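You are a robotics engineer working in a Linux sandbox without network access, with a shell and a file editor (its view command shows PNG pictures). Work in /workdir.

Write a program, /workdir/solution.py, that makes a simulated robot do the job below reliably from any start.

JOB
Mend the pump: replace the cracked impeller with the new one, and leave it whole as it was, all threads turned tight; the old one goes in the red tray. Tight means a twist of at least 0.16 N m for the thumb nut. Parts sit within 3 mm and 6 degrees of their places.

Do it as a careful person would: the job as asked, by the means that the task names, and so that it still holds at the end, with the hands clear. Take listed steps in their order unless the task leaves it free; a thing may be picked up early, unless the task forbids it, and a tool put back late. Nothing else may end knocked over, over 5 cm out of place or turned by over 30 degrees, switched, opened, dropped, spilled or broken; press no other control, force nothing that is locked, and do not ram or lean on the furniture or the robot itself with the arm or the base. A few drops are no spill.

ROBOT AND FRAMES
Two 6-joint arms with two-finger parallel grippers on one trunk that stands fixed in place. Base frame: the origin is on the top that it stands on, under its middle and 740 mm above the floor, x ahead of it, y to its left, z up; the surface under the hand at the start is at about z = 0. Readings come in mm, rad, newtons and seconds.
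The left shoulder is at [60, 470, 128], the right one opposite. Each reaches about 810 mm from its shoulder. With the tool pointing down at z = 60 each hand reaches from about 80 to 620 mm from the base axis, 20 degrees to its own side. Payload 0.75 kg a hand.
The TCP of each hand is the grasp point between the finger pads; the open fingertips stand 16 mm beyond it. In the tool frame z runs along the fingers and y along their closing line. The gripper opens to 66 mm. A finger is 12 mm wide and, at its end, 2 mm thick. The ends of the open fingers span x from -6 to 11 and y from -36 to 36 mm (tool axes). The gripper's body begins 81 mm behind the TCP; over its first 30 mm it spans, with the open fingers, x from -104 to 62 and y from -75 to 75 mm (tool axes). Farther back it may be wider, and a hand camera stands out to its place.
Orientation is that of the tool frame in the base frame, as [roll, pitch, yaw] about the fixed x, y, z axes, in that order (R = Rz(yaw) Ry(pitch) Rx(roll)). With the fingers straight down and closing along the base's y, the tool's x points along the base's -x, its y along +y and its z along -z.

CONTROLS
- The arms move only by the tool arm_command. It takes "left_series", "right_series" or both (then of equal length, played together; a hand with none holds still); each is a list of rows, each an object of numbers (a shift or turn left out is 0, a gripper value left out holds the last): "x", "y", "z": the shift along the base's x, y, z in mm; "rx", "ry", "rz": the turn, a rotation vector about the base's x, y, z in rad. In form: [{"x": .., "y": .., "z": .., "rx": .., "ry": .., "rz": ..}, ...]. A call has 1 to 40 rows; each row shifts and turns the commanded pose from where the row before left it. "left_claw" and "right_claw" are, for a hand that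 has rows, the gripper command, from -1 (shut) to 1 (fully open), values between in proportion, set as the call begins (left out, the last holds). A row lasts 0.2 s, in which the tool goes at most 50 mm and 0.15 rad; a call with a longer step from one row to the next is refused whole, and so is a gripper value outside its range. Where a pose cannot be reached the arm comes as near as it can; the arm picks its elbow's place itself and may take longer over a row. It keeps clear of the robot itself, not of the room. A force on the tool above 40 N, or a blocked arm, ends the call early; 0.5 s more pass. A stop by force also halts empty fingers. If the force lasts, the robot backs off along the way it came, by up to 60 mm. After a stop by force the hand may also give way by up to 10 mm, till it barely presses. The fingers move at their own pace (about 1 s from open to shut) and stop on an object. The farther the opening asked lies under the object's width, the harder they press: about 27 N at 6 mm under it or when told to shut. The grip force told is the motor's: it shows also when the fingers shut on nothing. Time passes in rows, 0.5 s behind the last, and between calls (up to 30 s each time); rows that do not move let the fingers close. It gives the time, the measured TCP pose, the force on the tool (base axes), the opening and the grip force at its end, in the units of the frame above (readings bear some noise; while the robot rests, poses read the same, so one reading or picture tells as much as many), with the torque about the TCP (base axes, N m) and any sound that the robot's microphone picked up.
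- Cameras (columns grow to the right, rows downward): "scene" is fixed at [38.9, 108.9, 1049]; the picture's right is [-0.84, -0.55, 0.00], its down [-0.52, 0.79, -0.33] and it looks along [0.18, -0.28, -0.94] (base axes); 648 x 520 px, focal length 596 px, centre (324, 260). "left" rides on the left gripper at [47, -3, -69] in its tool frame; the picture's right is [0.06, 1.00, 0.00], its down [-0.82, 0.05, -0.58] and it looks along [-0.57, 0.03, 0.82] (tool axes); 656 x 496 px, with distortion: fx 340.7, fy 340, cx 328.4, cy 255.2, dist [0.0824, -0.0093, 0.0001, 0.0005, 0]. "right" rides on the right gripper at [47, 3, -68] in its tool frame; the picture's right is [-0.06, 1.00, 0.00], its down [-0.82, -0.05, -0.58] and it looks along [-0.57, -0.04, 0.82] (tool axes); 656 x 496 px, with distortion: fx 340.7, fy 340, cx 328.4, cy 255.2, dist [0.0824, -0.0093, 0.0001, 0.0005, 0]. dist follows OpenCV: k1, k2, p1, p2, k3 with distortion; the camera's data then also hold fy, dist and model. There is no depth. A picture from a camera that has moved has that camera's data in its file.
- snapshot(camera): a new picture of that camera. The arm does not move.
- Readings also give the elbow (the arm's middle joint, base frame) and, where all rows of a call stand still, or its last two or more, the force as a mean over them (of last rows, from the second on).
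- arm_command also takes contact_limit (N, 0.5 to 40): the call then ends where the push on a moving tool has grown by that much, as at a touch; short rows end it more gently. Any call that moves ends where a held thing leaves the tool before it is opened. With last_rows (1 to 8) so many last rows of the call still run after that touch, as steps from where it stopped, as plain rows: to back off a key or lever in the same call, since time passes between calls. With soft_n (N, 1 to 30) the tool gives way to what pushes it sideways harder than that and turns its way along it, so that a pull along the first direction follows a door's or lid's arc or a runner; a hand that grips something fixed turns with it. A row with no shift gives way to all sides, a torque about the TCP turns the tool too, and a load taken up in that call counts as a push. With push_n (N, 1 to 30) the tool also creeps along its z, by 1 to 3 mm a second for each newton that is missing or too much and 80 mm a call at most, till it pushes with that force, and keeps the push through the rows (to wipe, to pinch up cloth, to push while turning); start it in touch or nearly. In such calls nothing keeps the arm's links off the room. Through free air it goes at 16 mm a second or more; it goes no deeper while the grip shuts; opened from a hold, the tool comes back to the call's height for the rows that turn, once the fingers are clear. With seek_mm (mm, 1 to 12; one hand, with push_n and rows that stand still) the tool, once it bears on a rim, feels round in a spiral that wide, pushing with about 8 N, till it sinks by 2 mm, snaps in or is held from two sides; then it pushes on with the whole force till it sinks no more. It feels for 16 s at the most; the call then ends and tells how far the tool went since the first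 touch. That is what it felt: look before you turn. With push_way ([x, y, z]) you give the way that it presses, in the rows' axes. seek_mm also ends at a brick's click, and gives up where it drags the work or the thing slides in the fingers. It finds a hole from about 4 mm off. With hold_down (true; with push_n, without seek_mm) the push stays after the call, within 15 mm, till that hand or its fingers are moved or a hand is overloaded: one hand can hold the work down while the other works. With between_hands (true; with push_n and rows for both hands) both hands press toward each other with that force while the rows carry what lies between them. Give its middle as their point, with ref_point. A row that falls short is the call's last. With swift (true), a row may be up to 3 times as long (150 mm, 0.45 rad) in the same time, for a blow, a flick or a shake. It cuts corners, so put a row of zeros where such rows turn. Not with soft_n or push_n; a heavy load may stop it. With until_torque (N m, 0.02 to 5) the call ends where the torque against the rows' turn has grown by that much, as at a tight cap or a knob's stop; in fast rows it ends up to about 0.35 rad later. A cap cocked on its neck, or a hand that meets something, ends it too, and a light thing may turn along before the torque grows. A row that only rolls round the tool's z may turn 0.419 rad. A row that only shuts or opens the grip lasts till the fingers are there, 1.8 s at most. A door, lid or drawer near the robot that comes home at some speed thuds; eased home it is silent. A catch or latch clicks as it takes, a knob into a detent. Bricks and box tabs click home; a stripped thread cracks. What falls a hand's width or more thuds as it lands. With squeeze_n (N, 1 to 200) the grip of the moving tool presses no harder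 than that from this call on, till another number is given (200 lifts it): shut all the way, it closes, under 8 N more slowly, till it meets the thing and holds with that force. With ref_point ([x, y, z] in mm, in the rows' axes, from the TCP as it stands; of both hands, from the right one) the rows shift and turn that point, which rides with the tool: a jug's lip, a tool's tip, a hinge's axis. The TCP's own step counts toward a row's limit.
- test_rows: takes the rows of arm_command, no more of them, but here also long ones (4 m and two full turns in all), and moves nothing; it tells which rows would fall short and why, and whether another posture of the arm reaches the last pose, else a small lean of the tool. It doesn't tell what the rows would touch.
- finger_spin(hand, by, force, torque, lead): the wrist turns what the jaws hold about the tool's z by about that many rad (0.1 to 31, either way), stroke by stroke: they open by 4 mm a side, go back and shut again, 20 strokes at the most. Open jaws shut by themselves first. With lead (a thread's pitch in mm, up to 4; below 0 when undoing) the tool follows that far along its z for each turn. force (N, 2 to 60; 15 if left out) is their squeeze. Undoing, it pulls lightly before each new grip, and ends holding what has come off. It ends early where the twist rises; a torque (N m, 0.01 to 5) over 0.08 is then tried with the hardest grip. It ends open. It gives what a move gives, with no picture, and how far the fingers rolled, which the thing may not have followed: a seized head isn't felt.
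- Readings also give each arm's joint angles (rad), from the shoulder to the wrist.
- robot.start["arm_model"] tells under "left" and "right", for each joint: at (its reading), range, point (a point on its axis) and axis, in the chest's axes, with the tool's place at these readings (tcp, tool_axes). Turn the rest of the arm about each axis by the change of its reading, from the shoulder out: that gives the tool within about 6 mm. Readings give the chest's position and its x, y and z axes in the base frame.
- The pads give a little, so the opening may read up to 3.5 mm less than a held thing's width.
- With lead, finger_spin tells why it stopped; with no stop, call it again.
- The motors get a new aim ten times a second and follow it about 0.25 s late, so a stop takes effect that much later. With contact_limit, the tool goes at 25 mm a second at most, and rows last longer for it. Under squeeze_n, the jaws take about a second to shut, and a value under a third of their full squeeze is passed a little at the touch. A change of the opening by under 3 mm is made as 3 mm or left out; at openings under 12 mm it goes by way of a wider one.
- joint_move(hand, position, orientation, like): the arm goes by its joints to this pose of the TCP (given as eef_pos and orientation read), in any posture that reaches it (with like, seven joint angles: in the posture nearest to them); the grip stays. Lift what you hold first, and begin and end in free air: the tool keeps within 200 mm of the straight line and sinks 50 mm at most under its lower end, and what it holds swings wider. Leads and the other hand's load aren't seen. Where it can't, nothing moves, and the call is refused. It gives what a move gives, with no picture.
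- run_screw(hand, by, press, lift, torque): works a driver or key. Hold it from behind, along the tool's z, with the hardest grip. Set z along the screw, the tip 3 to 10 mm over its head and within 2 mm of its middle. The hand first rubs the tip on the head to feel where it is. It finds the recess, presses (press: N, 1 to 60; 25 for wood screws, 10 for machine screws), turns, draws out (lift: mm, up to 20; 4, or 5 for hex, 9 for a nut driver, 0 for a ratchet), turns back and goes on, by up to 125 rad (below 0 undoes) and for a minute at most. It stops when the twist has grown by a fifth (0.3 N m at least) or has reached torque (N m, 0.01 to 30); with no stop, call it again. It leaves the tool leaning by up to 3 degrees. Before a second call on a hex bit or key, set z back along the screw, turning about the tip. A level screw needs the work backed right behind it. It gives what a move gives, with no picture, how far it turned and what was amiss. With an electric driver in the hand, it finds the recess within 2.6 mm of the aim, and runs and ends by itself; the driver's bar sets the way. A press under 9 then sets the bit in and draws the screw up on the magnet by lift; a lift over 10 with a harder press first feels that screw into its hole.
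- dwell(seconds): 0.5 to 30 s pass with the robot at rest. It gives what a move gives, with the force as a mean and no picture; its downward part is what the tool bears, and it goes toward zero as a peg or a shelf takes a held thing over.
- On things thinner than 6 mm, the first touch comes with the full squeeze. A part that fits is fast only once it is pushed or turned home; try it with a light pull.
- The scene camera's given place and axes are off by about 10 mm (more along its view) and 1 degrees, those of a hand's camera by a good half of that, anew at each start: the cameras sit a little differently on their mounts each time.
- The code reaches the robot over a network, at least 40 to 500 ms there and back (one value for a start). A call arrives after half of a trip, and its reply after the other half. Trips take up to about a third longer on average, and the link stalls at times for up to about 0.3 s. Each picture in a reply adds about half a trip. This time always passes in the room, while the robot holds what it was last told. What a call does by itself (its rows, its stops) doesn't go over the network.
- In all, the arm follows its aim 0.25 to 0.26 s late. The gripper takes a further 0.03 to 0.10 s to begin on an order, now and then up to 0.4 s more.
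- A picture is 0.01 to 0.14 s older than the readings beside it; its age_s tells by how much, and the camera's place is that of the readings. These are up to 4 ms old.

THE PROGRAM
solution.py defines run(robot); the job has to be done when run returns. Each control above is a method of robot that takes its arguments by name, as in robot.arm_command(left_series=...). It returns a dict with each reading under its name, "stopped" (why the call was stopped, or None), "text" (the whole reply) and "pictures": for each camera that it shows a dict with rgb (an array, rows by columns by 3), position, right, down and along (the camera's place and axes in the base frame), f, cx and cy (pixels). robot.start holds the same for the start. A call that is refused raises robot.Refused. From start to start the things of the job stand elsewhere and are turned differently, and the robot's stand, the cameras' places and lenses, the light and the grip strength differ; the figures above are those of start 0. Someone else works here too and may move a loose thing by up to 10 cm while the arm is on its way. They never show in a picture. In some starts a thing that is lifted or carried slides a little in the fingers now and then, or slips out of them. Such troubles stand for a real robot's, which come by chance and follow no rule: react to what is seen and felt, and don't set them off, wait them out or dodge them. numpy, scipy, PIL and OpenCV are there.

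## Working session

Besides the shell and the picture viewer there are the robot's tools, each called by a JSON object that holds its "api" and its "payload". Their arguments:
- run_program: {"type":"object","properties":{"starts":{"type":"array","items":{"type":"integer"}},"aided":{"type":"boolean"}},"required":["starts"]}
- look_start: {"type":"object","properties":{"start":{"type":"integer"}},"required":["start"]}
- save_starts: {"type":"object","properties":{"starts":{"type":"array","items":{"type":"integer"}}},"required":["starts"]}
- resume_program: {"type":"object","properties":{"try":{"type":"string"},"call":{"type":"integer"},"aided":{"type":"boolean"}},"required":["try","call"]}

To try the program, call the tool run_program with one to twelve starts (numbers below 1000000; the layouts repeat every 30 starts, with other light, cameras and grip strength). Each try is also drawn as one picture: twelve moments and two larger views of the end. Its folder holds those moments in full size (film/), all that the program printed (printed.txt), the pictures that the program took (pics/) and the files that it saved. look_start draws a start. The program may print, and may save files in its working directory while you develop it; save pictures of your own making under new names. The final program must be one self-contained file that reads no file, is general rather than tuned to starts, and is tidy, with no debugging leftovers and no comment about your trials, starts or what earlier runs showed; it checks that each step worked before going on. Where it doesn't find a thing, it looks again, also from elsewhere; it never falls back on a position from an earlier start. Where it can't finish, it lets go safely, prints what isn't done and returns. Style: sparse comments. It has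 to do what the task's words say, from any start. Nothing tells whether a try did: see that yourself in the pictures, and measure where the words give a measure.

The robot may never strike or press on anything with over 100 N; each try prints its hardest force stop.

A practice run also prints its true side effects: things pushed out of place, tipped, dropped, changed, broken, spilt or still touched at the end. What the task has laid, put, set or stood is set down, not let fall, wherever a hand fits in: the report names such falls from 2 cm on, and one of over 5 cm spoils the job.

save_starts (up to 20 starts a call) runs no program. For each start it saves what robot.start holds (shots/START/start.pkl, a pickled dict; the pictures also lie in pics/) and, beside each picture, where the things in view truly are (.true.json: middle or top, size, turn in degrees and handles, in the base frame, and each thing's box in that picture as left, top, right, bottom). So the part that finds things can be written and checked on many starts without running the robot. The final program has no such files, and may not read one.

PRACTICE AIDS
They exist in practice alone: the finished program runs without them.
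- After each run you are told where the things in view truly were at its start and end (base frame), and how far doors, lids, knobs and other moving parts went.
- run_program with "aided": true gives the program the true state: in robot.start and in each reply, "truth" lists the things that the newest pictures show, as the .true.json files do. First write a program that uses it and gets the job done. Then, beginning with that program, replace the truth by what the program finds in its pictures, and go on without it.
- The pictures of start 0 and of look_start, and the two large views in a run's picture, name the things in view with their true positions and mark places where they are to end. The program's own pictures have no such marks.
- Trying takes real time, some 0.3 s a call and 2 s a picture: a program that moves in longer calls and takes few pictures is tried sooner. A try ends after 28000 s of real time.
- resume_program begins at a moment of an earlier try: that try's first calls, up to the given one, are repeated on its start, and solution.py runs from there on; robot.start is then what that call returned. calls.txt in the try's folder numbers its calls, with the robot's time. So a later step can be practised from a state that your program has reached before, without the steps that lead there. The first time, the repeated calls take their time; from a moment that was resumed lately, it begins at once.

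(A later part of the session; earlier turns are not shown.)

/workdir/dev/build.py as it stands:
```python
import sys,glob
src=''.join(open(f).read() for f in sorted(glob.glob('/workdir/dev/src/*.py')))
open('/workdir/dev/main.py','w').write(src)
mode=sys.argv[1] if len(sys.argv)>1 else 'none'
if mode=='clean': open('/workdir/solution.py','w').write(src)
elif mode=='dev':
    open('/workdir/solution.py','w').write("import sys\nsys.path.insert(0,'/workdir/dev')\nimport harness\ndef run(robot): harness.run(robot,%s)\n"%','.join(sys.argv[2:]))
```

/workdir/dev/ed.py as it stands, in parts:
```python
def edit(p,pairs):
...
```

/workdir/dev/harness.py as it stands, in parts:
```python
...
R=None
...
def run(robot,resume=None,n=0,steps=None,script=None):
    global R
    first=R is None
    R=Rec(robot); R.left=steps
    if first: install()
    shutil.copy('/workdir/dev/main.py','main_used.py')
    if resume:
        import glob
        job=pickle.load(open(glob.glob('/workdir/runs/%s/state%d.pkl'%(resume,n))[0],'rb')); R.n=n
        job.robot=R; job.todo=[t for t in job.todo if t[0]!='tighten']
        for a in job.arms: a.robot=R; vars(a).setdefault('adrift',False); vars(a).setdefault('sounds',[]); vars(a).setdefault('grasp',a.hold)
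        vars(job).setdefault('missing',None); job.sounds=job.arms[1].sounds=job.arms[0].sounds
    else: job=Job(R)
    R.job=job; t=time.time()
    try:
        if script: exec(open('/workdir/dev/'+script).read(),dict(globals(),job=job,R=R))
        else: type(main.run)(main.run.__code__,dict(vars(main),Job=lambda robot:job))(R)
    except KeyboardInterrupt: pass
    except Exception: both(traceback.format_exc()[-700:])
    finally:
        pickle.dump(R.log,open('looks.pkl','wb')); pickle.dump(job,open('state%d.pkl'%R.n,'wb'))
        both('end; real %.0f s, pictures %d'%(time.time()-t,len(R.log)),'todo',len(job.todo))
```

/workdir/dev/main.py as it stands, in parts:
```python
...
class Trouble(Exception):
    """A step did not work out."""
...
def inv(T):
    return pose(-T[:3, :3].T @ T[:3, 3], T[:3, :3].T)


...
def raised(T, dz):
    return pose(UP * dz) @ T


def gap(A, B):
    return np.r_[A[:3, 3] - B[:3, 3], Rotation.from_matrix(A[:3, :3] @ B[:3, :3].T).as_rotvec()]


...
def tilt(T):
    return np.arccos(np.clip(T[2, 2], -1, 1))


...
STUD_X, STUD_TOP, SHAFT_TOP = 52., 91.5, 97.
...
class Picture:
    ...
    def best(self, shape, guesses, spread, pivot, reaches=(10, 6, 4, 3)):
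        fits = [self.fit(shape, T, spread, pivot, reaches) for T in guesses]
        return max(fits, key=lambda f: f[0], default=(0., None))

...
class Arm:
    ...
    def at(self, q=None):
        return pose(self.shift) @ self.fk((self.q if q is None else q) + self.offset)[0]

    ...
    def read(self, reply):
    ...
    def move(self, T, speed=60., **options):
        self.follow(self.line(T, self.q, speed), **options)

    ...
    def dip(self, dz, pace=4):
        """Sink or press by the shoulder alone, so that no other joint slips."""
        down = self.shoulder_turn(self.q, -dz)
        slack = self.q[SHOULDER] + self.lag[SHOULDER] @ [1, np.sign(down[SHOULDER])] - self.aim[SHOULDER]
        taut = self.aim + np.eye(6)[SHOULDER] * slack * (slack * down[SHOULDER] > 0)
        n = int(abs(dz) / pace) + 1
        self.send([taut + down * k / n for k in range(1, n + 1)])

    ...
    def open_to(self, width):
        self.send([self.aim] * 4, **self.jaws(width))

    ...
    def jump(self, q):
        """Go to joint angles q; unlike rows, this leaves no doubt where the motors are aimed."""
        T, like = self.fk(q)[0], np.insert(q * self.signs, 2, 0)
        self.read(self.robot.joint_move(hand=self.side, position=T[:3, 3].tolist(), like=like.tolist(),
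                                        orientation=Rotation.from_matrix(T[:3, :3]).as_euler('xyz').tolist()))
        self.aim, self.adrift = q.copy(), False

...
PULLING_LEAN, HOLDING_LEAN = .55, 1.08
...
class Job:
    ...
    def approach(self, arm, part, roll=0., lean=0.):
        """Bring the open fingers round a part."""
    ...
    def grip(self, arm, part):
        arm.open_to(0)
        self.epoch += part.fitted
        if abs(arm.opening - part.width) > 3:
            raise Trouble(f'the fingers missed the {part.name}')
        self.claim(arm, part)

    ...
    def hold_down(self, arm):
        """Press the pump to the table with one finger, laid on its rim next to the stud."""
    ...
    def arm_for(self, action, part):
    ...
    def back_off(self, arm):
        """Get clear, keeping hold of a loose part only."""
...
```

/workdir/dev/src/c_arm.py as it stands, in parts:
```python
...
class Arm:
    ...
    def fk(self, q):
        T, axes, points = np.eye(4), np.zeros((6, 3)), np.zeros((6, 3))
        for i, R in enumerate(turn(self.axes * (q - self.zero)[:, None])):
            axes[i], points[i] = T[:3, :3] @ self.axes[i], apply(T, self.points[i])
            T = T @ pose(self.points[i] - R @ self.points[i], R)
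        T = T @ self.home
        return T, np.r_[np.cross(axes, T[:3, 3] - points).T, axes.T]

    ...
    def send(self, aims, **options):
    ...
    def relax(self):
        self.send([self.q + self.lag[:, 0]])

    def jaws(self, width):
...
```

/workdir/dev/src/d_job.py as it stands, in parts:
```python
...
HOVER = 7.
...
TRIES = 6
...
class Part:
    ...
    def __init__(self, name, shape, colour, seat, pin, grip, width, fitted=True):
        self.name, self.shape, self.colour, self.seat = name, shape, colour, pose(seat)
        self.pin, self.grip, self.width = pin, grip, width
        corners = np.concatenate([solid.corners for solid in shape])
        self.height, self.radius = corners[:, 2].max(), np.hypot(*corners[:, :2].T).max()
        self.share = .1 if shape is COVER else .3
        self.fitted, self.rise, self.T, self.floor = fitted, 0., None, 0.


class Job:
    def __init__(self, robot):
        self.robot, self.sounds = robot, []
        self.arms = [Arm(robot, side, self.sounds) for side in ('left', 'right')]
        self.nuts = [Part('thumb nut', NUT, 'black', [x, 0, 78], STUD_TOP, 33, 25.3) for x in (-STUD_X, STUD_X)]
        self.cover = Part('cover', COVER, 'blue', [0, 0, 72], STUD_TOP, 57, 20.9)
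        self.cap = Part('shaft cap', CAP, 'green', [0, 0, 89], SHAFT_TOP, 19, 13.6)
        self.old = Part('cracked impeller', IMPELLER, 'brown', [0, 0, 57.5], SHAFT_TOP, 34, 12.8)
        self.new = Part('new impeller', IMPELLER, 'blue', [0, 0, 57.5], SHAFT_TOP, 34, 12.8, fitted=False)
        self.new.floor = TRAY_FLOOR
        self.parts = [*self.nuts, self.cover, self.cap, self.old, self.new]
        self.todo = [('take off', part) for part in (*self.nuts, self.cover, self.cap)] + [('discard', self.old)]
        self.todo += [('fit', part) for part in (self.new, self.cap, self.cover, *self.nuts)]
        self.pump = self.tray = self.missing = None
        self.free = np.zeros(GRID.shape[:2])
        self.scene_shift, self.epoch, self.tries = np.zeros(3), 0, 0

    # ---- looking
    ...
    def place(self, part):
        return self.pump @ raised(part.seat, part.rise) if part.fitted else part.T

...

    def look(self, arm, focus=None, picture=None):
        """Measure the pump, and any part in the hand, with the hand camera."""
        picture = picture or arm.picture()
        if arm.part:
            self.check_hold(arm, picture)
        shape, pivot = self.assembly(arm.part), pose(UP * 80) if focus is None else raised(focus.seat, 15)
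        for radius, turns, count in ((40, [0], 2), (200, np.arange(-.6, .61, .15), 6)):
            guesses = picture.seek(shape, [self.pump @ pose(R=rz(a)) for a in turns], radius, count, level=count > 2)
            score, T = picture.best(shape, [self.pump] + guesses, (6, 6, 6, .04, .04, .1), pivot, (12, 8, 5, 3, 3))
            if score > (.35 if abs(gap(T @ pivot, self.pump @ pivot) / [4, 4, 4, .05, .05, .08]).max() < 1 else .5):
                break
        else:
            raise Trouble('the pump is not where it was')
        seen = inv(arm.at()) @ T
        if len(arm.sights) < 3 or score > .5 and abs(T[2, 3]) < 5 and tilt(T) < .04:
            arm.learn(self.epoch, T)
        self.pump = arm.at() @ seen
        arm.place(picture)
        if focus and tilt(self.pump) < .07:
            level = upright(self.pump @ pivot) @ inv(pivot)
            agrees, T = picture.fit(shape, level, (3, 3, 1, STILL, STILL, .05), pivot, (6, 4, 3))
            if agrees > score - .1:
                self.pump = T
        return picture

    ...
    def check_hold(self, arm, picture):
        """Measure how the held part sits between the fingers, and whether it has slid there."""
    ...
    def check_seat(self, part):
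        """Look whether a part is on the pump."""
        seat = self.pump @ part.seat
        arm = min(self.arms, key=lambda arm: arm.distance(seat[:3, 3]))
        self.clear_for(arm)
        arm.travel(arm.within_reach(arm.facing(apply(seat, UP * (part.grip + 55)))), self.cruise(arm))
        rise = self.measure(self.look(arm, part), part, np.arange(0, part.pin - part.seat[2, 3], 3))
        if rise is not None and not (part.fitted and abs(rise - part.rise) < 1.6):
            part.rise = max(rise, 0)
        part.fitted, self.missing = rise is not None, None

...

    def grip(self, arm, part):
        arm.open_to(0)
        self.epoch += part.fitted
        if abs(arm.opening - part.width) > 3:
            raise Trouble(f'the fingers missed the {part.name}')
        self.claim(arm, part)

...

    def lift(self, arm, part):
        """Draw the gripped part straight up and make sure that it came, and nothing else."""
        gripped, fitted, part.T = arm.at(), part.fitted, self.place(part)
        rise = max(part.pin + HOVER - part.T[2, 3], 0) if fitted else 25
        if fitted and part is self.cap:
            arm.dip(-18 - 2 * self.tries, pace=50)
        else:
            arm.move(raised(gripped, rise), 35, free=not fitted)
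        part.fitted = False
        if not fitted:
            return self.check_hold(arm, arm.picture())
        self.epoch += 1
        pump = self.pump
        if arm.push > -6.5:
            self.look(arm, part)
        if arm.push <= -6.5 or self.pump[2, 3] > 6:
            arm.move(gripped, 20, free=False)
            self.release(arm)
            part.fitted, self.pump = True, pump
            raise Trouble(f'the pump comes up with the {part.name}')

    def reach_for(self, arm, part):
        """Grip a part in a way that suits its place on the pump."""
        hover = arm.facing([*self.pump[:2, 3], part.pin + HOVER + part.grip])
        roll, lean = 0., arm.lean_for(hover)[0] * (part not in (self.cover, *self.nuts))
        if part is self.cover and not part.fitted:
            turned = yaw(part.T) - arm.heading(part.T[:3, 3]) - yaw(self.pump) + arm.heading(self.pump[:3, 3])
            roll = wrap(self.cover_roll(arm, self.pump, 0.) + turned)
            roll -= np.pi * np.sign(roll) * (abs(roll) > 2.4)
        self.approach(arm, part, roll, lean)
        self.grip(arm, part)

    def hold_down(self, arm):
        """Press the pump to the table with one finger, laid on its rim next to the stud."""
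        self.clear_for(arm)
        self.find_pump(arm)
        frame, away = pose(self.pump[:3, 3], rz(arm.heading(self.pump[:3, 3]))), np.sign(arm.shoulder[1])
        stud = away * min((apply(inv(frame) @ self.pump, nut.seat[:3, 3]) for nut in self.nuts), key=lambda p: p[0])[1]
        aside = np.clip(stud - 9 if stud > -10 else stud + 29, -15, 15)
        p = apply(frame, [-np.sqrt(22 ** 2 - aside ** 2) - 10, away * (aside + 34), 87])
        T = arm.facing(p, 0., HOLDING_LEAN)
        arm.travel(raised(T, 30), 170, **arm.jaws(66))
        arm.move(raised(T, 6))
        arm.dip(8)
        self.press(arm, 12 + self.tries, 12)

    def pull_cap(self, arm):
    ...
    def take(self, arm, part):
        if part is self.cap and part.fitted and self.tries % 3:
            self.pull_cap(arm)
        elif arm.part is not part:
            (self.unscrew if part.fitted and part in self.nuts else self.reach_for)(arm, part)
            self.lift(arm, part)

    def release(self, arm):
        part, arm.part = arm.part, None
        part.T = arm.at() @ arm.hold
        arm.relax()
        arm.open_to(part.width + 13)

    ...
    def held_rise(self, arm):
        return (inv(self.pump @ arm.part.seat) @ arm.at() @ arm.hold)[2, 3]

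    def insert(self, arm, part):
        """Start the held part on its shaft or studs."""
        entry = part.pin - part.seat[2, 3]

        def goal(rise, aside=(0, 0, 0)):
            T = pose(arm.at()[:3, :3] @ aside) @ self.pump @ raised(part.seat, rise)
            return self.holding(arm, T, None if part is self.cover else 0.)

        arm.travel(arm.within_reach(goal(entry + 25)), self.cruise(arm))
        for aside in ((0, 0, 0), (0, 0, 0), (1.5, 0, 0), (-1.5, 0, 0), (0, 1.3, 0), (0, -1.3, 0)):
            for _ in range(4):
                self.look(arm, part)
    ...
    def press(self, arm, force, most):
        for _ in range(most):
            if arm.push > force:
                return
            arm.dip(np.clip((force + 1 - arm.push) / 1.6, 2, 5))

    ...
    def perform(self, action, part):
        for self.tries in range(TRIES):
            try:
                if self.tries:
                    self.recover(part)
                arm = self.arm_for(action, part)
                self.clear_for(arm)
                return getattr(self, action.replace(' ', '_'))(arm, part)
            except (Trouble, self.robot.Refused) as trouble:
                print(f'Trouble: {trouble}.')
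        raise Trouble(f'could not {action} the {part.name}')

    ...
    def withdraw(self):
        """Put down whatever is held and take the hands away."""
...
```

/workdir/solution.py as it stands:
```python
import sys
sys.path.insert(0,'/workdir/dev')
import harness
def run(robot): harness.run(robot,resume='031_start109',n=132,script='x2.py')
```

```bash
cd /workdir; cat > dev/x2.py <<'E'
arm=job.arm_for('take off',job.cap); cap=job.cap
def tt(): return ' '.join('%s%s/%.1f'%(t['name'][:7],t['centre'],t['tilt']) for t in (R.truth or []) if 'tilt' in t and any(n in t['name'] for n in ('drain','cap','cracked')))
def see(a): R.snapshot(camera=a.side); P('##',tt())
arm.read(R.start); arm.aim=arm.q+arm.lag[:,0]
helper=[a for a in job.arms if a is not arm][0]
job.back_off(arm); arm.jump(arm.q)
job.tries=16; cap.grip=21
job.hold_down(helper)
job.approach(arm,cap,0.,PULLING_LEAN)
job.grip(arm,cap)
g=arm.at()
see(arm)
for k in range(16):
    arm.dip(-5); see(arm); helper.read(R.dwell(seconds=.5)); P('helper',helper.push,helper.at()[:3,3])
    if arm.at()[2,3]>g[2,3]+5: break
P('## state',job.sounds)
E
python dev/build.py dev resume=\'031_start109\' n=132 script=\'x2.py\'
```

```text
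(no output)
```

{"api": "resume_program", "payload": {"try": "031_start109", "call": 147, "aided": true}}

```text
start 109: the program ran to its end; ended at 327 s after 42 calls; force stops 0; side effects: pump clip is still touched; pump body is still touched; picture: runs/040_start109/film.png
truly, at the start (base frame, mm): drain pump middle [178.0, 49.0, 49.0], turned -118.0 degrees; new impeller middle [260.0, 273.0, 20.0], turned -180.0 degrees; pump cover middle [174.0, 51.0, 100.0], turned -118.0 degrees; thumb nut middle [199.0, 97.0, 93.0], turned -118.0 degrees; thumb nut middle [149.0, 5.0, 93.0], turned -118.0 degrees; red tray top [252.0, -230.0, 4.0], turned -67.0 degrees; small red t-shirt middle [446.0, 204.0, 11.0], its own corners (two of the hem, then the upper outer ends) [[555.0, 231.0, 12.0], [555.0, 157.0, 8.0], [476.0, 138.0, 9.0], [474.0, 269.0, 11.0]], the middle of its top edge [558.0, 209.0, 8.0], 27% lying open; red tray middle [252.0, -230.0, 7.0], turned -67.0 degrees; spares tray middle [260.0, 273.0, 7.0], turned -90.0 degrees; pump leaflet middle [599.0, -164.0, 133.0], turned -90.0 degrees
truly, at the end (base frame, mm): drain pump middle [177.0, 50.0, 49.0], turned -118.0 degrees; new impeller middle [260.0, 273.0, 20.0], turned -180.0 degrees; pump cover middle [253.0, 442.0, 28.0], turned -52.0 degrees; shaft cap middle [174.0, 51.0, 111.0], turned -117.0 degrees; thumb nut middle [108.0, 192.0, 16.0], turned 148.0 degrees; thumb nut middle [101.0, 271.0, 16.0], turned 162.0 degrees; cracked impeller middle [173.0, 53.0, 73.0], turned -118.0 degrees; red tray top [252.0, -230.0, 4.0], turned -67.0 degrees; red tray middle [252.0, -230.0, 7.0], turned -67.0 degrees; spares tray middle [260.0, 273.0, 7.0], turned -90.0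 degrees; small red t-shirt middle [446.0, 204.0, 11.0], its own corners (two of the hem, then the upper outer ends) [[555.0, 231.0, 12.0], [555.0, 157.0, 8.0], [476.0, 138.0, 9.0], [474.0, 269.0, 11.0]], the middle of its top edge [558.0, 209.0, 8.0], 27% lying open; pump leaflet middle [599.0, -164.0, 133.0], turned -90.0 degrees
174 end; real 93 s, pictures 8 todo 7
```

```bash
cd /workdir; cut -c1-200 runs/040_start109/log.txt | grep -v "look\|measure\|calibrate\|match\|check_hold"
```

```text
132  275   back_off
135  279    move [177.9  51.3 134.2] err [ 0.6  0.8  4.5 -0.5 -0.3 -0.1] push -2.4
136  280   hold_down
137  282   find_pump
138  287    travel [169.2   2.3 250. ] err [-2.1 -0.7 -1.8  0.2  0.4  0.4] push -3.2
140  292    travel [219.2  10.2 115.9] err [-0.7  1.8  0.3  0.3 -0.   0.2] push 1.6
141  294    move [219.2  10.2  91.9] err [ 1.6  0.8 -0.6  0.4 -0.1 -0.1] push 2.1
142  295    dip 8.0 z 87.7 push 3.6 op 66.1
143  296    dip 5.0 z 86.9 push 6.8 op 66.1
144  297    dip 5.0 z 86.1 push 9.5 op 66.1
145  298    dip 5.0 z 85.7 push 11.2 op 66.1
146  299    dip 5.0 z 85.3 push 13.5 op 66.1
147  300    dip 5.0 z 84.9 push 19.1 op 66.1
148  301    dip 5.0 z 84.6 push 19.7 op 66.1
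149  302    dip 5.0 z 84.4 push 27.3 op 66.1
150  303    dip 2.0 z 84.4 push 24.8 op 66.1
151  303    dip 2.6 z 84.3 push 28.2 op 66.1
151  303   approach
152  308    travel [175.5  51.8 152.5] err [-0.6 -1.9  1.9 -0.2 -0.3 -0. ] push -0.6
154  310    move [176.6  55.1 132.6] err [-0.1 -0.9  1.4 -0.3  0.6  0.8] push 1.8
155  312    move [176.6  55.1 108.6] err [ 1.   0.2  0.5 -0.1 -0.1  0.1] push 2.9
159  315    settle 3 [ 1.   0.9  1.1 -0.1 -0.1  0.1] -> [-0.1 -0.2  1.8 -0.3  0.2  0.4]
160  316   grip
162  318 ## drain p[177.0, 49.0, 49.0]/0.0 shaft c[173.0, 52.0, 96.0]/0.0 cracked[173.0, 52.0, 73.0]/0.0
163  319    dip -5.0 z 107.5 push -6.1 op 14.0
164  319 ## drain p[177.0, 49.0, 49.0]/0.0 shaft c[173.0, 52.0, 96.0]/0.0 cracked[173.0, 52.0, 73.0]/0.0
165  320 helper 26.4 [217.5  13.3  84.1]
166  321    dip -5.0 z 107.6 push -11.6 op 14.0
167  321 ## drain p[177.0, 50.0, 49.0]/0.0 shaft c[173.0, 52.0, 96.0]/0.0 cracked[173.0, 52.0, 73.0]/0.0
168  322 helper 27.1 [217.5  13.5  84.1]
169  323    dip -5.0 z 107.7 push -15.2 op 14.0
170  323 ## drain p[177.0, 50.0, 49.0]/0.0 shaft c[173.0, 52.0, 96.0]/0.0 cracked[173.0, 52.0, 73.0]/0.0
171  325 helper 28.3 [217.5  13.6  83.9]
172  326 !! arm_command ['heard: pop']
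172  326    dip -5.0 z 114.4 push -1.5 op 14.0
173  326 ## drain p[177.0, 50.0, 49.0]/0.0 shaft c[174.0, 51.0, 109.0]/2.0 cracked[173.0, 53.0, 73.0]/0.0
174  327 helper 28.6 [217.7  13.9  84. ]
174  327 ## state ['pop']
174  327 ## end; real 93 s, pictures 8 todo 7
```

```bash
cd /workdir/dev; cat ed.py; python - <<'E'
from ed import edit
edit('d_job.py',[
("'green', [0, 0, 89], SHAFT_TOP, 19, 13.6)","'green', [0, 0, 89], SHAFT_TOP, 22, 13.6)"),
("        self.pump = self.tray = self.missing = None\n","        self.pump = self.tray = self.missing = self.stuck = None\n"),
("""    def grip(self, arm, part):
        arm.open_to(0)
""","""    def grip(self, arm, part):
        if part is self.cap and part.fitted:
            arm.dip(-1)  # a hand that already strains upward cannot push the cap deeper as it shuts
        arm.open_to(0)
"""),
("""            arm.dip(-18 - 2 * self.tries, pace=50)
""","""            arm.dip(-18, pace=50)
            for _ in range(4 if self.stuck is part else 0):
                if arm.push < -6.5:
                    arm.dip(-7)
"""),
("            part.fitted, self.pump = True, pump\n","            part.fitted, self.pump, self.stuck = True, pump, part\n"),
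("""        self.press(arm, 12 + self.tries, 12)
""","""        self.press(arm, 26, 14)
"""),
("if part is self.cap and part.fitted and self.tries % 3:","if part is self.cap is self.stuck and part.fitted:"),
("        self.scene_shift, self.epoch, self.tries = np.zeros(3), 0, 0\n","        self.scene_shift, self.epoch = np.zeros(3), 0\n"),
("""        for self.tries in range(TRIES):
            try:
                if self.tries:
""","""        for again in range(TRIES):
            try:
                if again:
"""),
])
E
grep -n "tries" src/*.py
sed -i "s/vars(job).setdefault('missing',None);/vars(job).setdefault('missing',None); vars(job).setdefault('stuck',None); job.cap.grip=Job(type('S',(),dict(start=robot.start))).cap.grip if 'arm_model' in robot.start else 22;/" harness.py
cat > x2.py <<'E'
arm=job.arm_for('take off',job.cap); cap=job.cap
arm.read(R.start); arm.aim=arm.q+arm.lag[:,0]
job.back_off(arm); arm.jump(arm.q)
job.perform('take off',cap)
job.withdraw()
E
sed -i "s/job.cap.grip=Job(type('S',(),dict(start=robot.start))).cap.grip if 'arm_model' in robot.start else 22;/job.cap.grip=22;/" harness.py
cd ..; python dev/build.py dev resume=\'031_start98\' n=133 script=\'x2.py\'
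```

```text
def edit(p,pairs):
    p='/workdir/dev/src/'+p; s=open(p).read()
    for a,b in pairs:
        if isinstance(a,tuple):
            i=s.index(a[0]); j=s.index(a[1],i) if a[1] else len(s); s=s[:i]+b+s[j:]
        else:
            assert s.count(a)==1,(s.count(a),a); s=s.replace(a,b)
    open(p,'w').write(s)
src/c_arm.py:186:    def settle(self, T, point=PAD, side=.8, height=2., lean=.025, spin=.05, tries=8):
src/c_arm.py:189:        for _ in range(tries):
src/d_job.py:356:        arm.settle(raised(goal(), 24), side=2.5, height=5, tries=2)
```

{"api": "resume_program", "payload": {"try": "031_start98", "call": 153, "aided": true}}

```text
start 98: the program ran to its end; ended at 384 s after 57 calls; force stops 1, the hardest at 47 N; side effects: none; picture: runs/041_start98/film.png
truly, at the start (base frame, mm): drain pump middle [249.0, 13.0, 49.0], turned -89.0 degrees; new impeller middle [188.0, 334.0, 20.0], turned 160.0 degrees; pump cover middle [243.0, 12.0, 100.0], turned -89.0 degrees; shaft cap middle [243.0, 12.0, 96.0], turned -89.0 degrees; thumb nut middle [242.0, 64.0, 93.0], turned -89.0 degrees; thumb nut middle [245.0, -40.0, 93.0], turned -89.0 degrees; red tray top [213.0, -183.0, 4.0], turned -88.0 degrees; red tray middle [213.0, -183.0, 7.0], turned -88.0 degrees; small red t-shirt middle [396.0, 254.0, 11.0], its own corners (two of the hem, then the upper outer ends) [[505.0, 281.0, 12.0], [505.0, 207.0, 8.0], [426.0, 188.0, 9.0], [424.0, 319.0, 11.0]], the middle of its top edge [508.0, 259.0, 8.0], 27% lying open; pump leaflet middle [551.0, -129.0, 133.0], turned -90.0 degrees; spares tray middle [188.0, 334.0, 7.0], turned -110.0 degrees
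truly, at the end (base frame, mm): drain pump middle [358.0, -251.0, 49.0], turned -121.0 degrees; new impeller middle [188.0, 334.0, 20.0], turned 160.0 degrees; pump cover middle [265.0, -428.0, 28.0], turned -145.0 degrees; shaft cap middle [215.0, -329.0, 7.0], turned -117.0 degrees; thumb nut middle [190.0, 157.0, 16.0], turned -167.0 degrees; thumb nut middle [305.0, -324.0, 16.0], turned 113.0 degrees; cracked impeller middle [354.0, -248.0, 73.0], turned -121.0 degrees; red tray top [210.0, -192.0, 4.0], turned -80.0 degrees; spares tray middle [188.0, 334.0, 7.0], turned -110.0 degrees; red tray middle [210.0, -192.0, 7.0], turned -80.0 degrees; small red t-shirt middle [396.0, 254.0, 11.0], its own corners (two of the hem, then the upper outer ends) [[505.0, 281.0, 12.0], [505.0, 207.0, 8.0], [426.0, 188.0, 9.0], [424.0, 319.0, 11.0]], the middle of its top edge [508.0, 259.0, 8.0], 27% lying open
167 Trouble: the right arm was stopped.
190 end; real 155 s, pictures 12 todo 7
```

```bash
cd /workdir; cut -c1-200 runs/041_start98/log.txt | grep -v "look\|measure\|calibrate\|match"
```

```text
133  299   back_off
136  303    move [235.1  -3.6 134.2] err [-0.2 -0.9  1.9  0.1 -0.1  0.1] push -2.6
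137  304 == take off shaft cap
137  304   approach
138  306    travel [236.3  -3.5 154.9] err [ 0.1 -0.2 10.3  1.1 -0.5 -0.1] push -2.1
140  307    move [235.3  -3.9 134.6] err [-0.5  1.1  8.7  1.5 -0.2 -0.1] push 1.0
142  310    settle 2 [-0.5  1.1  8.7  1.5 -0.2 -0.1] -> [ 1.  -0.4  8.7  1.  -0.5  0.1]
143  312    move [235.3  -3.9 110.6] err [ 0.5  1.2  5.1  0.9 -0.2 -0.2] push 1.1
152  321    settle 8 [ 0.4  1.2  5.4  0.9 -0.3 -0.2] -> [0.  0.9 4.2 0.4 0.2 0.1]
158  326    settle 5 [0.1 1.  4.1 0.4 0.2 0.1] -> [-0.5  0.6  1.5  0.2  0.3  0.1]
160  328   grip
161  329    dip -1.0 z 109.5 push -0.3 op 26.9
162  330   lift
163  331    dip -18.0 z 109.2 push -4.4 op 13.6
164  331    check_hold sc 0.90 hold [-0.3 -0.  20.8] tilt 0.0 op 13.6 shaft_c[245,11,96]/-88/0
164  331   spot [120. -80.]
164  331   carry
165  335    travel [119.9 -80.3  90.8] err [  1.   -1.5 -13.9  -1.1  -0.   -0.2] push 32.5
166  335    check_hold sc 0.77 hold [ 0.1 -0.  17.3] tilt -0.3 op 13.3 shaft_c[128,-67,96]/-78/0
166  335   spot [ 348. -260.]
166  335   carry
167  340 ## Trouble: the right arm was stopped.
167  340   recover
167  340   back_off
168  341 !! arm_command ['heard: pop']
169  342    move [ 348.  -260.8  131.8] err [-2.4 -1.3 -2.5 -0.2  0.3 -0. ] push -1.7
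170  343   find_pump
171  347    travel [217.  -50.4 250. ] err [ 0.2 -1.8  7.4  0.7 -0.3 -0.2] push -3.1
173  351    travel [184.8 -47.6 250. ] err [-1.3 -0.5  4.5  0.6 -0.4  0.2] push 2.1
175  356    travel [160.2  91.  250. ] err [ 0.5 -1.1  1.7  0.3 -0.  -0.2] push -1.0
177  363    travel [ 153. -187.  250.] err [-1.1  0.6 -3.3 -0.4  0.5  0.1] push 0.8
178  363    check_hold sc 0.86 hold [ 0.  -0.2 18.4] tilt -0.2 op 12.9 shaft_c[164,-176,243]/-88/0
178  363   spot [ 212. -340.]
178  363   carry
179  368    travel [ 211.8 -339.9   88.4] err [ 1.2  0.7  0.5 -0.3 -0.1 -0. ] push 2.0
180  368    check_hold sc 0.86 hold [ 0.1 -0.2 18.4] tilt -0.2 op 12.9 shaft_c[215,-329,76]/-117/1
180  368   set_down
181  370    move [ 211.9 -339.9   26.4] err [ 0.5  0.4  0.1  0.3 -0.2 -0.1] push 1.7
182  372    move [ 211.9 -339.9   17.4] err [ 0.3 -0.2 -1.1  0.3 -0.2 -0.1] push 14.4
182  372   release
185  376    move [ 213.  -340.5   53.8] err [-1.2 -2.4 -2.7 -0.6  0.5 -0. ] push -2.4
186  376   back_off
189  382    move [ 214.5 -338.5  127.8] err [-0.8 -0.6 -1.3 -0.4  0.3 -0.1] push -2.3
190  383 ## end; real 155 s, pictures 12 todo 7
```

```bash
cd /workdir/dev; python - <<'E'
from ed import edit
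edit('d_job.py',[
(("    def lift(self, arm, part):","    def reach_for"),'''    def lift(self, arm, part):
        """Draw the gripped part straight up and make sure that it came, and nothing else."""
        gripped, pump, part.T = arm.at(), self.pump, self.place(part)
        if not part.fitted:
            arm.move(raised(gripped, 25), 35)
            return self.check_hold(arm, arm.picture())
        if part is self.cap:
            arm.dip(-18, pace=50)
        else:
            arm.move(raised(gripped, max(part.entry + HOVER - part.rise, 0)), 35, free=False)
        for _ in range(6):
            self.epoch += 1
            picture = arm.picture()
            self.check_hold(arm, picture)
            try:
                self.look(arm, part, picture, also=[arm.at() @ inv(gripped) @ pump])
            except Trouble:
                break
            if self.pump[2, 3] > 5 or tilt(self.pump) > .07:
                break
            if self.held_rise(arm) > part.entry + 1:
                part.fitted = False
                return
            arm.dip(-7)
        arm.move(gripped, 20, free=False)
        self.release(arm)
        self.pump, self.stuck = pump, part
        raise Trouble(f'the {part.name} does not come off the pump')

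'''),
("def look(self, arm, focus=None, picture=None):","def look(self, arm, focus=None, picture=None, also=()):"),
("picture.best(shape, [self.pump] + guesses, (6, 6, 6, .04, .04, .1), pivot, (12, 8, 5, 3, 3))","picture.best(shape, [self.pump, *also, *guesses], (6, 6, 6, .04, .04, .1), pivot, (12, 8, 5, 3, 3))"),
("self.pin, self.grip, self.width = pin, grip, width","self.pin, self.entry, self.grip, self.width = pin, pin - seat[2], grip, width"),
("np.arange(0, part.pin - part.seat[2, 3], 3)","np.arange(0, part.entry, 3)"),
("        entry = part.pin - part.seat[2, 3]\n","        entry = part.entry\n"),
])
E
sed -i "s/job.cap.grip=22;/job.cap.grip=22; [vars(p).setdefault('entry',p.pin-p.seat[2,3]) for p in job.parts];/" harness.py
cd ..; python dev/build.py dev resume=\'031_start98\' n=133 script=\'x2.py\'
```

```text
(no output)
```

{"api": "resume_program", "payload": {"try": "031_start98", "call": 153, "aided": true}}

```text
start 98: the program ran to its end; ended at 421 s after 104 calls; force stops 1, the hardest at 48 N; side effects: none; picture: runs/042_start98/film.png
truly, at the start (base frame, mm): drain pump middle [249.0, 13.0, 49.0], turned -89.0 degrees; new impeller middle [188.0, 334.0, 20.0], turned 160.0 degrees; pump cover middle [243.0, 12.0, 100.0], turned -89.0 degrees; shaft cap middle [243.0, 12.0, 96.0], turned -89.0 degrees; thumb nut middle [242.0, 64.0, 93.0], turned -89.0 degrees; thumb nut middle [245.0, -40.0, 93.0], turned -89.0 degrees; red tray top [213.0, -183.0, 4.0], turned -88.0 degrees; red tray middle [213.0, -183.0, 7.0], turned -88.0 degrees; small red t-shirt middle [396.0, 254.0, 11.0], its own corners (two of the hem, then the upper outer ends) [[505.0, 281.0, 12.0], [505.0, 207.0, 8.0], [426.0, 188.0, 9.0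], [424.0, 319.0, 11.0]], the middle of its top edge [508.0, 259.0, 8.0], 27% lying open; pump leaflet middle [551.0, -129.0, 133.0], turned -90.0 degrees; spares tray middle [188.0, 334.0, 7.0], turned -110.0 degrees
truly, at the end (base frame, mm): drain pump middle [248.0, 8.0, 49.0], turned -89.0 degrees; new impeller middle [188.0, 334.0, 20.0], turned 160.0 degrees; pump cover middle [265.0, -428.0, 28.0], turned -145.0 degrees; shaft cap middle [124.0, -70.0, 7.0], turned -79.0 degrees; thumb nut middle [190.0, 157.0, 16.0], turned -167.0 degrees; thumb nut middle [303.0, -307.0, 16.0], turned 161.0 degrees; cracked impeller middle [243.0, 9.0, 73.0], turned -89.0 degrees; red tray top [213.0, -183.0, 4.0], turned -88.0 degrees; spares tray middle [188.0, 334.0, 7.0], turned -110.0 degrees; red tray middle [213.0, -183.0, 7.0], turned -88.0 degrees; small red t-shirt middle [396.0, 254.0, 11.0], its own corners (two of the hem, then the upper outer ends) [[505.0, 281.0, 12.0], [505.0, 207.0, 8.0], [426.0, 188.0, 9.0], [424.0, 319.0, 11.0]], the middle of its top edge [508.0, 259.0, 8.0], 27% lying open
175 Trouble: the right arm was stopped.
207 Trouble: the right arm was stopped.
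237 end; real 136 s, pictures 26 todo 7
```

```bash
cd /workdir; cut -c1-170 runs/042_start98/log.txt | grep -v "measure\|calibrate\|match\|check_hold"
```

```text
133  299   back_off
136  303    move [235.1  -3.6 134.2] err [-0.2 -0.6  2.3  0.2 -0.1  0.1] push -2.0
137  304 == take off shaft cap
137  304   approach
138  306    travel [236.3  -3.5 154.9] err [ 0.2 -0.3  9.8  1.  -0.6 -0. ] push -1.8
139  306    look r sc 0.82 [235.2  -4.   -0.7] yaw -87.9 tilt 0.0 tcp [236.   -3.4 145.2] drain_p[250,11,49]/-88/0
140  308    move [235.2  -4.  134.3] err [-0.3  0.9 11.9  1.5 -0.1 -0.1] push 0.7
142  310    settle 2 [-0.3  0.9 11.9  1.5 -0.1 -0.1] -> [ 1.   0.3  9.2  1.1 -0.3  0.1]
143  312    move [235.2  -4.  110.3] err [ 0.7  0.3  3.6  0.5 -0.3  0.2] push 0.9
144  312    look r sc 0.77 [235.4  -3.7   0.2] yaw -87.9 tilt 0.0 tcp [234.5  -4.  106.7] drain_p[250,11,49]/-88/0
152  321    settle 8 [ 0.9  0.4  4.5  0.5 -0.3  0.2] -> [-0.3 -0.1  3.7  0.1 -0.1 -0.1]
153  321    look r sc 0.78 [235.3  -3.8   0.1] yaw -87.8 tilt 0.0 tcp [235.7  -3.6 107.4] drain_p[250,11,49]/-88/0
159  327    settle 6 [-0.4 -0.2  3.7  0.1 -0.1 -0. ] -> [ 0.6  0.2  1.8  0.2  0.  -0.1]
160  328   grip
161  329    dip -1.0 z 109.1 push -0.9 op 26.9
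162  331   lift
163  332    dip -18.0 z 109.3 push -6.1 op 13.6
164  332    look r sc 0.76 [235.2  -3.8   0.3] yaw -88.1 tilt 0.0 tcp [234.9  -3.9 109.3] drain_p[250,11,49]/-88/0
165  334    dip -7.0 z 109.7 push -7.4 op 13.6
166  334    look r sc 0.79 [234.9  -4.1   0.5] yaw -88.5 tilt 0.1 tcp [234.6  -4.3 109.7] drain_p[250,11,49]/-89/0
167  335    dip -7.0 z 110.2 push -8.1 op 13.6
168  335    look r sc 0.76 [234.2  -4.4   1. ] yaw -88.8 tilt 0.0 tcp [234.1  -4.7 110.2] drain_p[249,10,50]/-89/1
169  337    dip -7.0 z 111.0 push -10.1 op 13.6
170  337    look r sc 0.78 [234.1  -4.8   1.7] yaw -88.8 tilt 0.1 tcp [233.9  -4.8 111. ] drain_p[249,10,51]/-89/1
171  339    dip -7.0 z 112.0 push -9.8 op 13.6
172  339    look r sc 0.79 [234.2  -4.4   2.7] yaw -88.5 tilt 0.1 tcp [234.   -4.5 112. ] drain_p[249,11,51]/-88/1
173  341    dip -7.0 z 112.8 push -11.0 op 13.6
174  341    look r sc 0.77 [234.5  -4.8   3.5] yaw -87.9 tilt 0.1 tcp [234.4  -4.6 112.8] drain_p[249,10,52]/-88/1
175  343 ## Trouble: the right arm was stopped.
175  343   recover
175  343   back_off
178  347    move [234.7  -3.9 134.2] err [-1.3 -2.6 -4.3 -0.4  0.3 -0. ] push -1.9
179  348   find_pump
180  350    travel [216.2 -51.3 250. ] err [-0.7 -1.8  8.4  0.9 -0.4 -0.1] push -1.7
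181  350    look r sc 0.88 [235.2  -4.   -2. ] yaw -88.0 tilt 0.2 tcp [217.1 -49.  241.8] drain_p[250,10,49]/-88/0
181  350   check_seat
182  353    travel [234.5  -3.9 164. ] err [-0.  -2.2  6.6  0.3 -0.3 -0.1] push 1.0
183  353    look r sc 0.82 [234.8  -4.6  -0.8] yaw -88.0 tilt 0.0 tcp [234.5  -1.9 157.6] drain_p[250,10,49]/-88/0
183  353   approach
184  355    travel [234.8  -4.6 155.2] err [-1.8  0.5  8.5  1.  -0.1  0.2] push 1.5
185  355    look r sc 0.80 [234.8  -4.3  -1. ] yaw -88.0 tilt 0.0 tcp [236.6  -4.9 146.7] drain_p[250,10,49]/-88/0
186  357    move [234.8  -4.3 134. ] err [ 0.9 -0.2  6.9  0.8 -0.4 -0. ] push 1.1
188  359    settle 2 [ 0.9 -0.2  6.9  0.8 -0.4 -0. ] -> [ 1.6 -0.2  7.1  0.7 -0.6  0. ]
189  361    move [234.8  -4.3 110. ] err [ 0.   0.4  1.1  0.3  0.  -0. ] push 1.1
190  361    look r sc 0.78 [234.5  -4.9  -0.2] yaw -88.0 tilt 0.0 tcp [234.5  -5.3 109. ] drain_p[250,10,49]/-88/0
191  363   grip
192  364    dip -1.0 z 108.8 push -0.5 op 26.5
193  366   lift
194  366    dip -18.0 z 108.9 push -3.4 op 13.6
195  366    look r sc 0.75 [234.4  -5.   -0.3] yaw -88.2 tilt 0.0 tcp [234.   -5.5 108.9] drain_p[249,10,49]/-88/0
196  368    dip -7.0 z 109.6 push -5.7 op 13.6
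197  368    look r sc 0.76 [234.1  -5.6   0.4] yaw -88.6 tilt 0.0 tcp [233.7  -6.  109.6] drain_p[249,9,49]/-89/0
198  370    dip -7.0 z 110.9 push -10.1 op 13.6
199  370    look r sc 0.77 [234.2  -6.    1.5] yaw -88.5 tilt 0.1 tcp [233.7  -6.7 110.9] drain_p[249,9,51]/-89/1
200  371    dip -7.0 z 112.0 push -9.9 op 13.6
201  371    look r sc 0.78 [234.   -5.8   2.5] yaw -89.5 tilt 0.1 tcp [233.5  -6.6 112. ] drain_p[249,10,52]/-89/1
202  373    dip -7.0 z 113.4 push -8.1 op 13.6
203  373    look r sc 0.79 [234.4  -5.5   3.8] yaw -88.9 tilt 0.1 tcp [234.   -6.3 113.4] drain_p[249,10,53]/-89/1
204  375    dip -7.0 z 114.2 push -11.0 op 13.6
205  375    look r sc 0.79 [233.7  -5.8   5. ] yaw -88.9 tilt 0.1 tcp [233.6  -6.2 114.2] drain_p[249,9,54]/-89/1
206  376    dip -7.0 z 115.1 push -11.4 op 13.6
207  378 !! arm_command ['stopped in row 4 (right hand): the force on the tool passed its limit at 48 N (the readings are from after the stop); the commanded pose is now 
207  378 ## Trouble: the right arm was stopped.
207  378   recover
207  378   back_off
208  379 !! arm_command ['heard: pop']
210  383    move [235.6  -2.9 134.2] err [-0.2 -2.9 -3.6 -1.   0.2 -0. ] push -2.1
211  384   find_pump
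212  386    travel [215.4 -52.3 250. ] err [ 0.2 -1.3  5.7  0.5 -0.3 -0.2] push -2.4
213  386    look r sc 0.88 [233.7  -6.4  -1.3] yaw -88.6 tilt 0.3 tcp [215.2 -50.6 244.4] drain_p[248,8,49]/-89/0
213  386   check_seat
214  389    travel [232.9  -6.1 164.7] err [-0.3 -0.6  4.   0.4 -0.3  0.3] push -0.3
215  389    look r sc 0.81 [233.3  -7.1   0.1] yaw -88.7 tilt 0.0 tcp [233.2  -5.5 160.7] drain_p[248,8,49]/-89/0
215  389   approach
216  391    travel [233.3  -7.1 158.3] err [-0.6  0.3  6.7  0.8  0.   0.2] push 1.4
217  391    look r sc 0.80 [233.3  -6.8  -0.1] yaw -88.7 tilt 0.0 tcp [234.   -7.3 151.6] drain_p[248,8,49]/-89/0
218  393    move [233.2  -6.8 137.1] err [ 1.3  0.   4.8  0.5 -0.6  0.2] push 1.1
219  395    move [233.2  -6.8 113.1] err [-0.5  0.7  1.4  0.2  0.  -0.1] push -0.1
220  395    look r sc 0.78 [233.1  -7.4   0.3] yaw -88.7 tilt 0.1 tcp [233.4  -8.  111.7] drain_p[248,8,49]/-89/0
221  396   grip
222  397    dip -1.0 z 112.5 push -1.4 op 26.9
223  399   lift
224  400    dip -18.0 z 124.1 push 0.1 op 13.6
225  400    look r sc 0.76 [233.   -7.7   0.3] yaw -88.8 tilt 0.0 tcp [233.2  -7.7 124.1] drain_p[248,8,49]/-89/0
225  400   spot [116. -84.]
225  400   carry
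226  404    travel [115.8 -84.8  92. ] err [ 0.1 -0.2  0.2 -0.1 -0.1  0.2] push 0.9
227  404   set_down
228  407    move [115.8 -84.9  30.2] err [ 1.2  1.  -0.4 -0.1 -0.  -0.1] push 1.7
229  408    move [115.8 -84.9  21.2] err [ 1.   0.7 -1.3  0.2 -0.1  0.2] push 13.4
229  408   release
232  412    move [114.5 -85.6  57.5] err [ 0.5  0.5  2.2  0.3 -0.1 -0. ] push -2.0
233  412   back_off
236  418    move [114.1 -85.3 127.8] err [ 0.3 -0.   1.5  0.2 -0.1 -0.1] push -2.5
237  420 ## end; real 136 s, pictures 26 todo 7
```

```bash
cd /workdir; for s in 98 109; do grep -A3 "  dip -" runs/031_start$s/log.txt | grep "dip -\|move" | cut -c1-150; echo; done; grep "arm_command" runs/042_start98/log.txt | cut -c1-400; grep "travel\| move" runs/031_start98/log.txt | head -40 | cut -c1-120
```

```text
150  295    dip -18.0 z 106.6 push -9.6 op 12.9
151  296    move [235.4  -3.4 106.5] err [ 0.2  0.2 -0.3  0.1  0.  -0.1] push -6.6
172  322    dip -25.0 z 108.5 push -6.5 op 13.6
173  324    move [235.   -4.4 108.7] err [ 1.   1.4  0.   0.1 -0.  -0.2] push 1.5
190  346    dip -32.0 z 109.0 push -9.4 op 13.6
191  347    move [234.2  -4.4 108.7] err [ 0.7  0.3  0.1  0.1 -0.  -0.3] push -0.1
208  371    dip -39.0 z 110.2 push -11.7 op 13.6
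209  372    move [233.5  -5.4 108.8] err [ 1.6  1.6  0.1  0.4 -0.1 -0.1] push 0.7
228  398    dip -46.0 z 108.4 push -12.4 op 13.6
229  400    move [231.2  -7.7 108.2] err [-0.4  1.7 -0.3  0.2  0.2  0. ] push 7.8

144  272    dip -18.0 z 109.4 push -8.0 op 14.0
145  273    move [178.1  51.4 106.5] err [ 0.2  0.4  0.2  0.1 -0.  -0.1] push 6.4
163  294    dip -25.0 z 119.0 push -8.3 op 14.0
164  296    move [177.6  49.4 109.9] err [ 0.9 -1.6  0.2 -0.3 -0.3 -0.1] push 0.1
181  317    dip -32.0 z 131.5 push -6.7 op 14.0
182  319    move [176.6  50.8 110.9] err [ 0.5 -1.9  0.1 -0.4 -0.1  0.2] push 0.6
204  345    dip -39.0 z 137.2 push -7.7 op 14.0
205  347    move [175.9  52.5 109.6] err [ 1.7  0.7 -0.   0.2 -0.   0.2] push -1.9
222  369    dip -46.0 z 142.6 push -8.7 op 14.0
223  372    move [174.2  51.5 110.2] err [ 0.5 -0.4 -0.2  0.1  0.   0.1] push 3.5
241  394    dip -53.0 z 149.3 push -9.0 op 14.0
242  398    move [174.   50.6 109.1] err [ 2.1 -1.2  0.  -0.3 -0.1  0.1] push 0.2

175  343 !! arm_command ['stopped in row 2 (right hand): the arm was blocked; the commanded pose is now the measured one']
207  378 !! arm_command ['stopped in row 4 (right hand): the force on the tool passed its limit at 48 N (the readings are from after the stop); the commanded pose is now the measured one']
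208  379 !! arm_command ['heard: pop']
  5   10    travel [231.5  52.  250. ] err [ 0.6  1.6  6.3 -0.8 -0.7  0.3] push -2.5
  7   14    travel [193.3   9.4 180. ] err [-2.  -0.9  5.3 -0.4  0.4 -0.4] push 0.8
  9   18    travel [259.5  28.4 180. ] err [ 0.1  1.2  2.8 -0.3 -0.3  0.3] push -0.6
 13   26    travel [216.7 -47.5 250. ] err [ 1.5 -2.7  5.9  0.7 -0.6 -0.4] push -2.5
 15   30    travel [276.1 -13.4 180. ] err [-2.8  0.2  4.6  0.4  0.3  0.5] push -0.4
 17   34    travel [211.6  13.3 180. ] err [-0.4  0.5  6.2  0.7 -0.6 -0.2] push -1.9
 20   44    travel [231.9  52.2 155.3] err [-0.3 -0.2  3.6 -0.3 -0.1  0.2] push -0.1
 22   46    move [234.8  51.7 135.6] err [ 0.2  1.2 -1.2  0.2  0.1 -0.2] push 1.6
 23   48    move [234.8  51.7 111.6] err [-0.5  0.3 -0.4  0.3  0.1 -0.4] push 0.8
 51  116    move [236.   52.4 121.1] err [-0.1  0.7 -1.6  0.  -0.  -0.5] push -2.5
 53  118    move [236.   51.  130.4] err [ 0.   0.3 -0.4 -0.1 -0.   0.1] push -1.7
 55  124    travel [183.5 145.2 102. ] err [ 1.5 -0.5 -1.2  0.2  0.   0.1] push 1.8
 57  126    move [183.7 144.9  41.7] err [-1.1 -0.1  0.3  0.1 -0.2 -0.3] push 0.8
 58  128    move [183.7 144.9  32.7] err [-2.2 -0.  -2.1 -0.2  0.2 -0.2] push 14.9
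 61  132    move [185.9 144.7  70.1] err [ 0.4  0.9 -2.7  0.3  0.1  0.3] push -2.2
 64  141    travel [234.6 -51.3 156. ] err [ 1.  -0.1  2.1  0.3  0.   0.6] push -1.7
 66  143    move [235.8 -51.6 135.5] err [-0.1  1.2  1.2  0.2  0.1 -0.3] push 1.3
 67  145    move [235.8 -51.6 111.5] err [-0.9  0.8  0.1  0.1  0.1 -0.1] push 1.9
 98  216    move [238.7 -52.  121.2] err [-0.2 -0.8 -0.8  0.1  0.  -0.3] push -2.3
100  218    move [239.1 -51.3 130.1] err [-0.3 -0.8  0.8 -0.   0.  -0. ] push -1.9
102  225    travel [ 299.  -320.8  101.6] err [ 0.8  1.  -1.8 -0.5  0.1 -0. ] push 1.2
104  228    move [ 298.9 -320.8   39.7] err [-1.   0.8  0.1  0.1  0.3 -0.2] push 1.1
105  230    move [ 298.9 -320.8   30.7] err [-0.3 -0.5 -2.5 -0.2  0.3 -0. ] push 18.2
108  234    move [ 299.9 -320.5   68.8] err [-1.3 -0.  -3.4 -0.4  0.6 -0. ] push -2.6
110  240    travel [237.1  -0.4 174.2] err [ 1.8 -0.2  3.6  0.1 -0.2  0.3] push -2.1
112  242    move [236.7  -2.2 152.6] err [-2.4  1.4  2.9  0.2  0.3  0.1] push 1.7
114  246    move [236.7  -2.2 128.6] err [-0.3 -0.8  3.3  0.1 -0.3  0. ] push -0.2
124  256    move [237.1  -2.6 154.1] err [-0.6 -0.6  2.   0.1  0.1 -0. ] push -2.0
126  262    travel [ 260.4 -444.7  125.5] err [-0.8  0.4 -2.4 -0.1  0.3 -0.1] push 1.2
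128  264    move [ 260.4 -444.7   63.4] err [-0.2 -0.7 -0.6  0.   0.3 -0.1] push 2.2
129  266    move [ 260.4 -444.7   54.4] err [-0.1 -0.  -3.3  0.  -0.1 -0.1] push 13.7
132  270    move [ 260.2 -445.2   93. ] err [-2.5  0.2 -3.1 -0.1  0.6 -0. ] push -2.4
134  277    travel [236.3  -3.5 151.9] err [-0.9  0.5  7.8  0.8 -0.   0. ] push -1.5
136  279    move [236.2  -2.8 131.9] err [ 1.  -0.2  6.8  0.6 -0.5  0. ] push 1.1
139  284    move [236.2  -2.8 107.9] err [-0.5 -0.2 -4.  -0.1  0.2  0. ] push 0.9
151  296    move [235.4  -3.4 106.5] err [ 0.2  0.2 -0.3  0.1  0.  -0.1] push -6.6
156  303    move [234.5  -4.7 134.2] err [ 0.3  0.6  1.8  0.5 -0.2 -0. ] push -1.4
157  305    travel [220.9 -50.6 250. ] err [ 1.5 -0.6  2.4  0.7 -0.4 -0.1] push -1.3
159  308    travel [234.6  -3.3 161.4] err [-0.5  1.3  0.6  0.5  0.  -0.1] push -0.5
161  310    travel [235.3  -4.1 152.7] err [ 0.6  0.   3.7  0.4 -0.2  0.2] push 0.4
```

```bash
cd /workdir/dev; python - <<'E'
from ed import edit
edit('d_job.py',[
("""        for _ in range(6):
            self.epoch += 1
            picture = arm.picture()
""","""        for pulls in range(7 if self.stuck is part else 3):
            if pulls:
                arm.dip(-7)
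            self.epoch += 1
            picture = arm.picture()
"""),
("""                return
            arm.dip(-7)
        arm.move(gripped, 20, free=False)
        self.release(arm)
        self.pump, self.stuck = pump, part
""","""                return
        self.pump, self.stuck = pump, part
        arm.relax()
        arm.move(gripped, 20, free=False)
        self.release(arm)
"""),
])
edit('c_arm.py',[
("""        self.send([self.q + self.lag[:, 0]])
""","""        slack = self.q + self.lag[:, 0]
        n = int(np.linalg.norm(gap(self.fk(slack)[0], self.fk(self.aim)[0])[:3]) / 12) + 1
        self.send(np.linspace(self.aim, slack, n + 1)[1:])
""")])
E
cd ..; python dev/build.py dev resume=\'031_start98\' n=133 script=\'x2.py\'
```

```text
(no output)
```

{"api": "resume_program", "payload": {"try": "031_start98", "call": 153, "aided": true}}

```text
start 98: the program ran to its end; ended at 417 s after 85 calls; force stops 0; side effects: none; picture: runs/043_start98/film.png
truly, at the start (base frame, mm): drain pump middle [249.0, 13.0, 49.0], turned -89.0 degrees; new impeller middle [188.0, 334.0, 20.0], turned 160.0 degrees; pump cover middle [243.0, 12.0, 100.0], turned -89.0 degrees; shaft cap middle [243.0, 12.0, 96.0], turned -89.0 degrees; thumb nut middle [242.0, 64.0, 93.0], turned -89.0 degrees; thumb nut middle [245.0, -40.0, 93.0], turned -89.0 degrees; red tray top [213.0, -183.0, 4.0], turned -88.0 degrees; red tray middle [213.0, -183.0, 7.0], turned -88.0 degrees; small red t-shirt middle [396.0, 254.0, 11.0], its own corners (two of the hem, then the upper outer ends) [[505.0, 281.0, 12.0], [505.0, 207.0, 8.0], [426.0, 188.0, 9.0], [424.0, 319.0, 11.0]], the middle of its top edge [508.0, 259.0, 8.0], 27% lying open;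 pump leaflet middle [551.0, -129.0, 133.0], turned -90.0 degrees; spares tray middle [188.0, 334.0, 7.0], turned -110.0 degrees
truly, at the end (base frame, mm): drain pump middle [250.0, 7.0, 49.0], turned -89.0 degrees; new impeller middle [188.0, 334.0, 20.0], turned 160.0 degrees; pump cover middle [265.0, -428.0, 28.0], turned -145.0 degrees; shaft cap middle [125.0, -67.0, 7.0], turned -78.0 degrees; thumb nut middle [190.0, 157.0, 16.0], turned -167.0 degrees; thumb nut middle [303.0, -307.0, 16.0], turned 161.0 degrees; cracked impeller middle [245.0, 7.0, 73.0], turned -89.0 degrees; red tray top [213.0, -183.0, 4.0], turned -88.0 degrees; spares tray middle [188.0, 334.0, 7.0], turned -110.0 degrees; red tray middle [213.0, -183.0, 7.0], turned -88.0 degrees; small red t-shirt middle [396.0, 254.0, 11.0], its own corners (two of the hem, then the upper outer ends) [[505.0, 281.0, 12.0], [505.0, 207.0, 8.0], [426.0, 188.0, 9.0], [424.0, 319.0, 11.0]], the middle of its top edge [508.0, 259.0, 8.0], 27% lying open
165 Trouble: the shaft cap does not come off the pump.
218 end; real 172 s, pictures 17 todo 7
```

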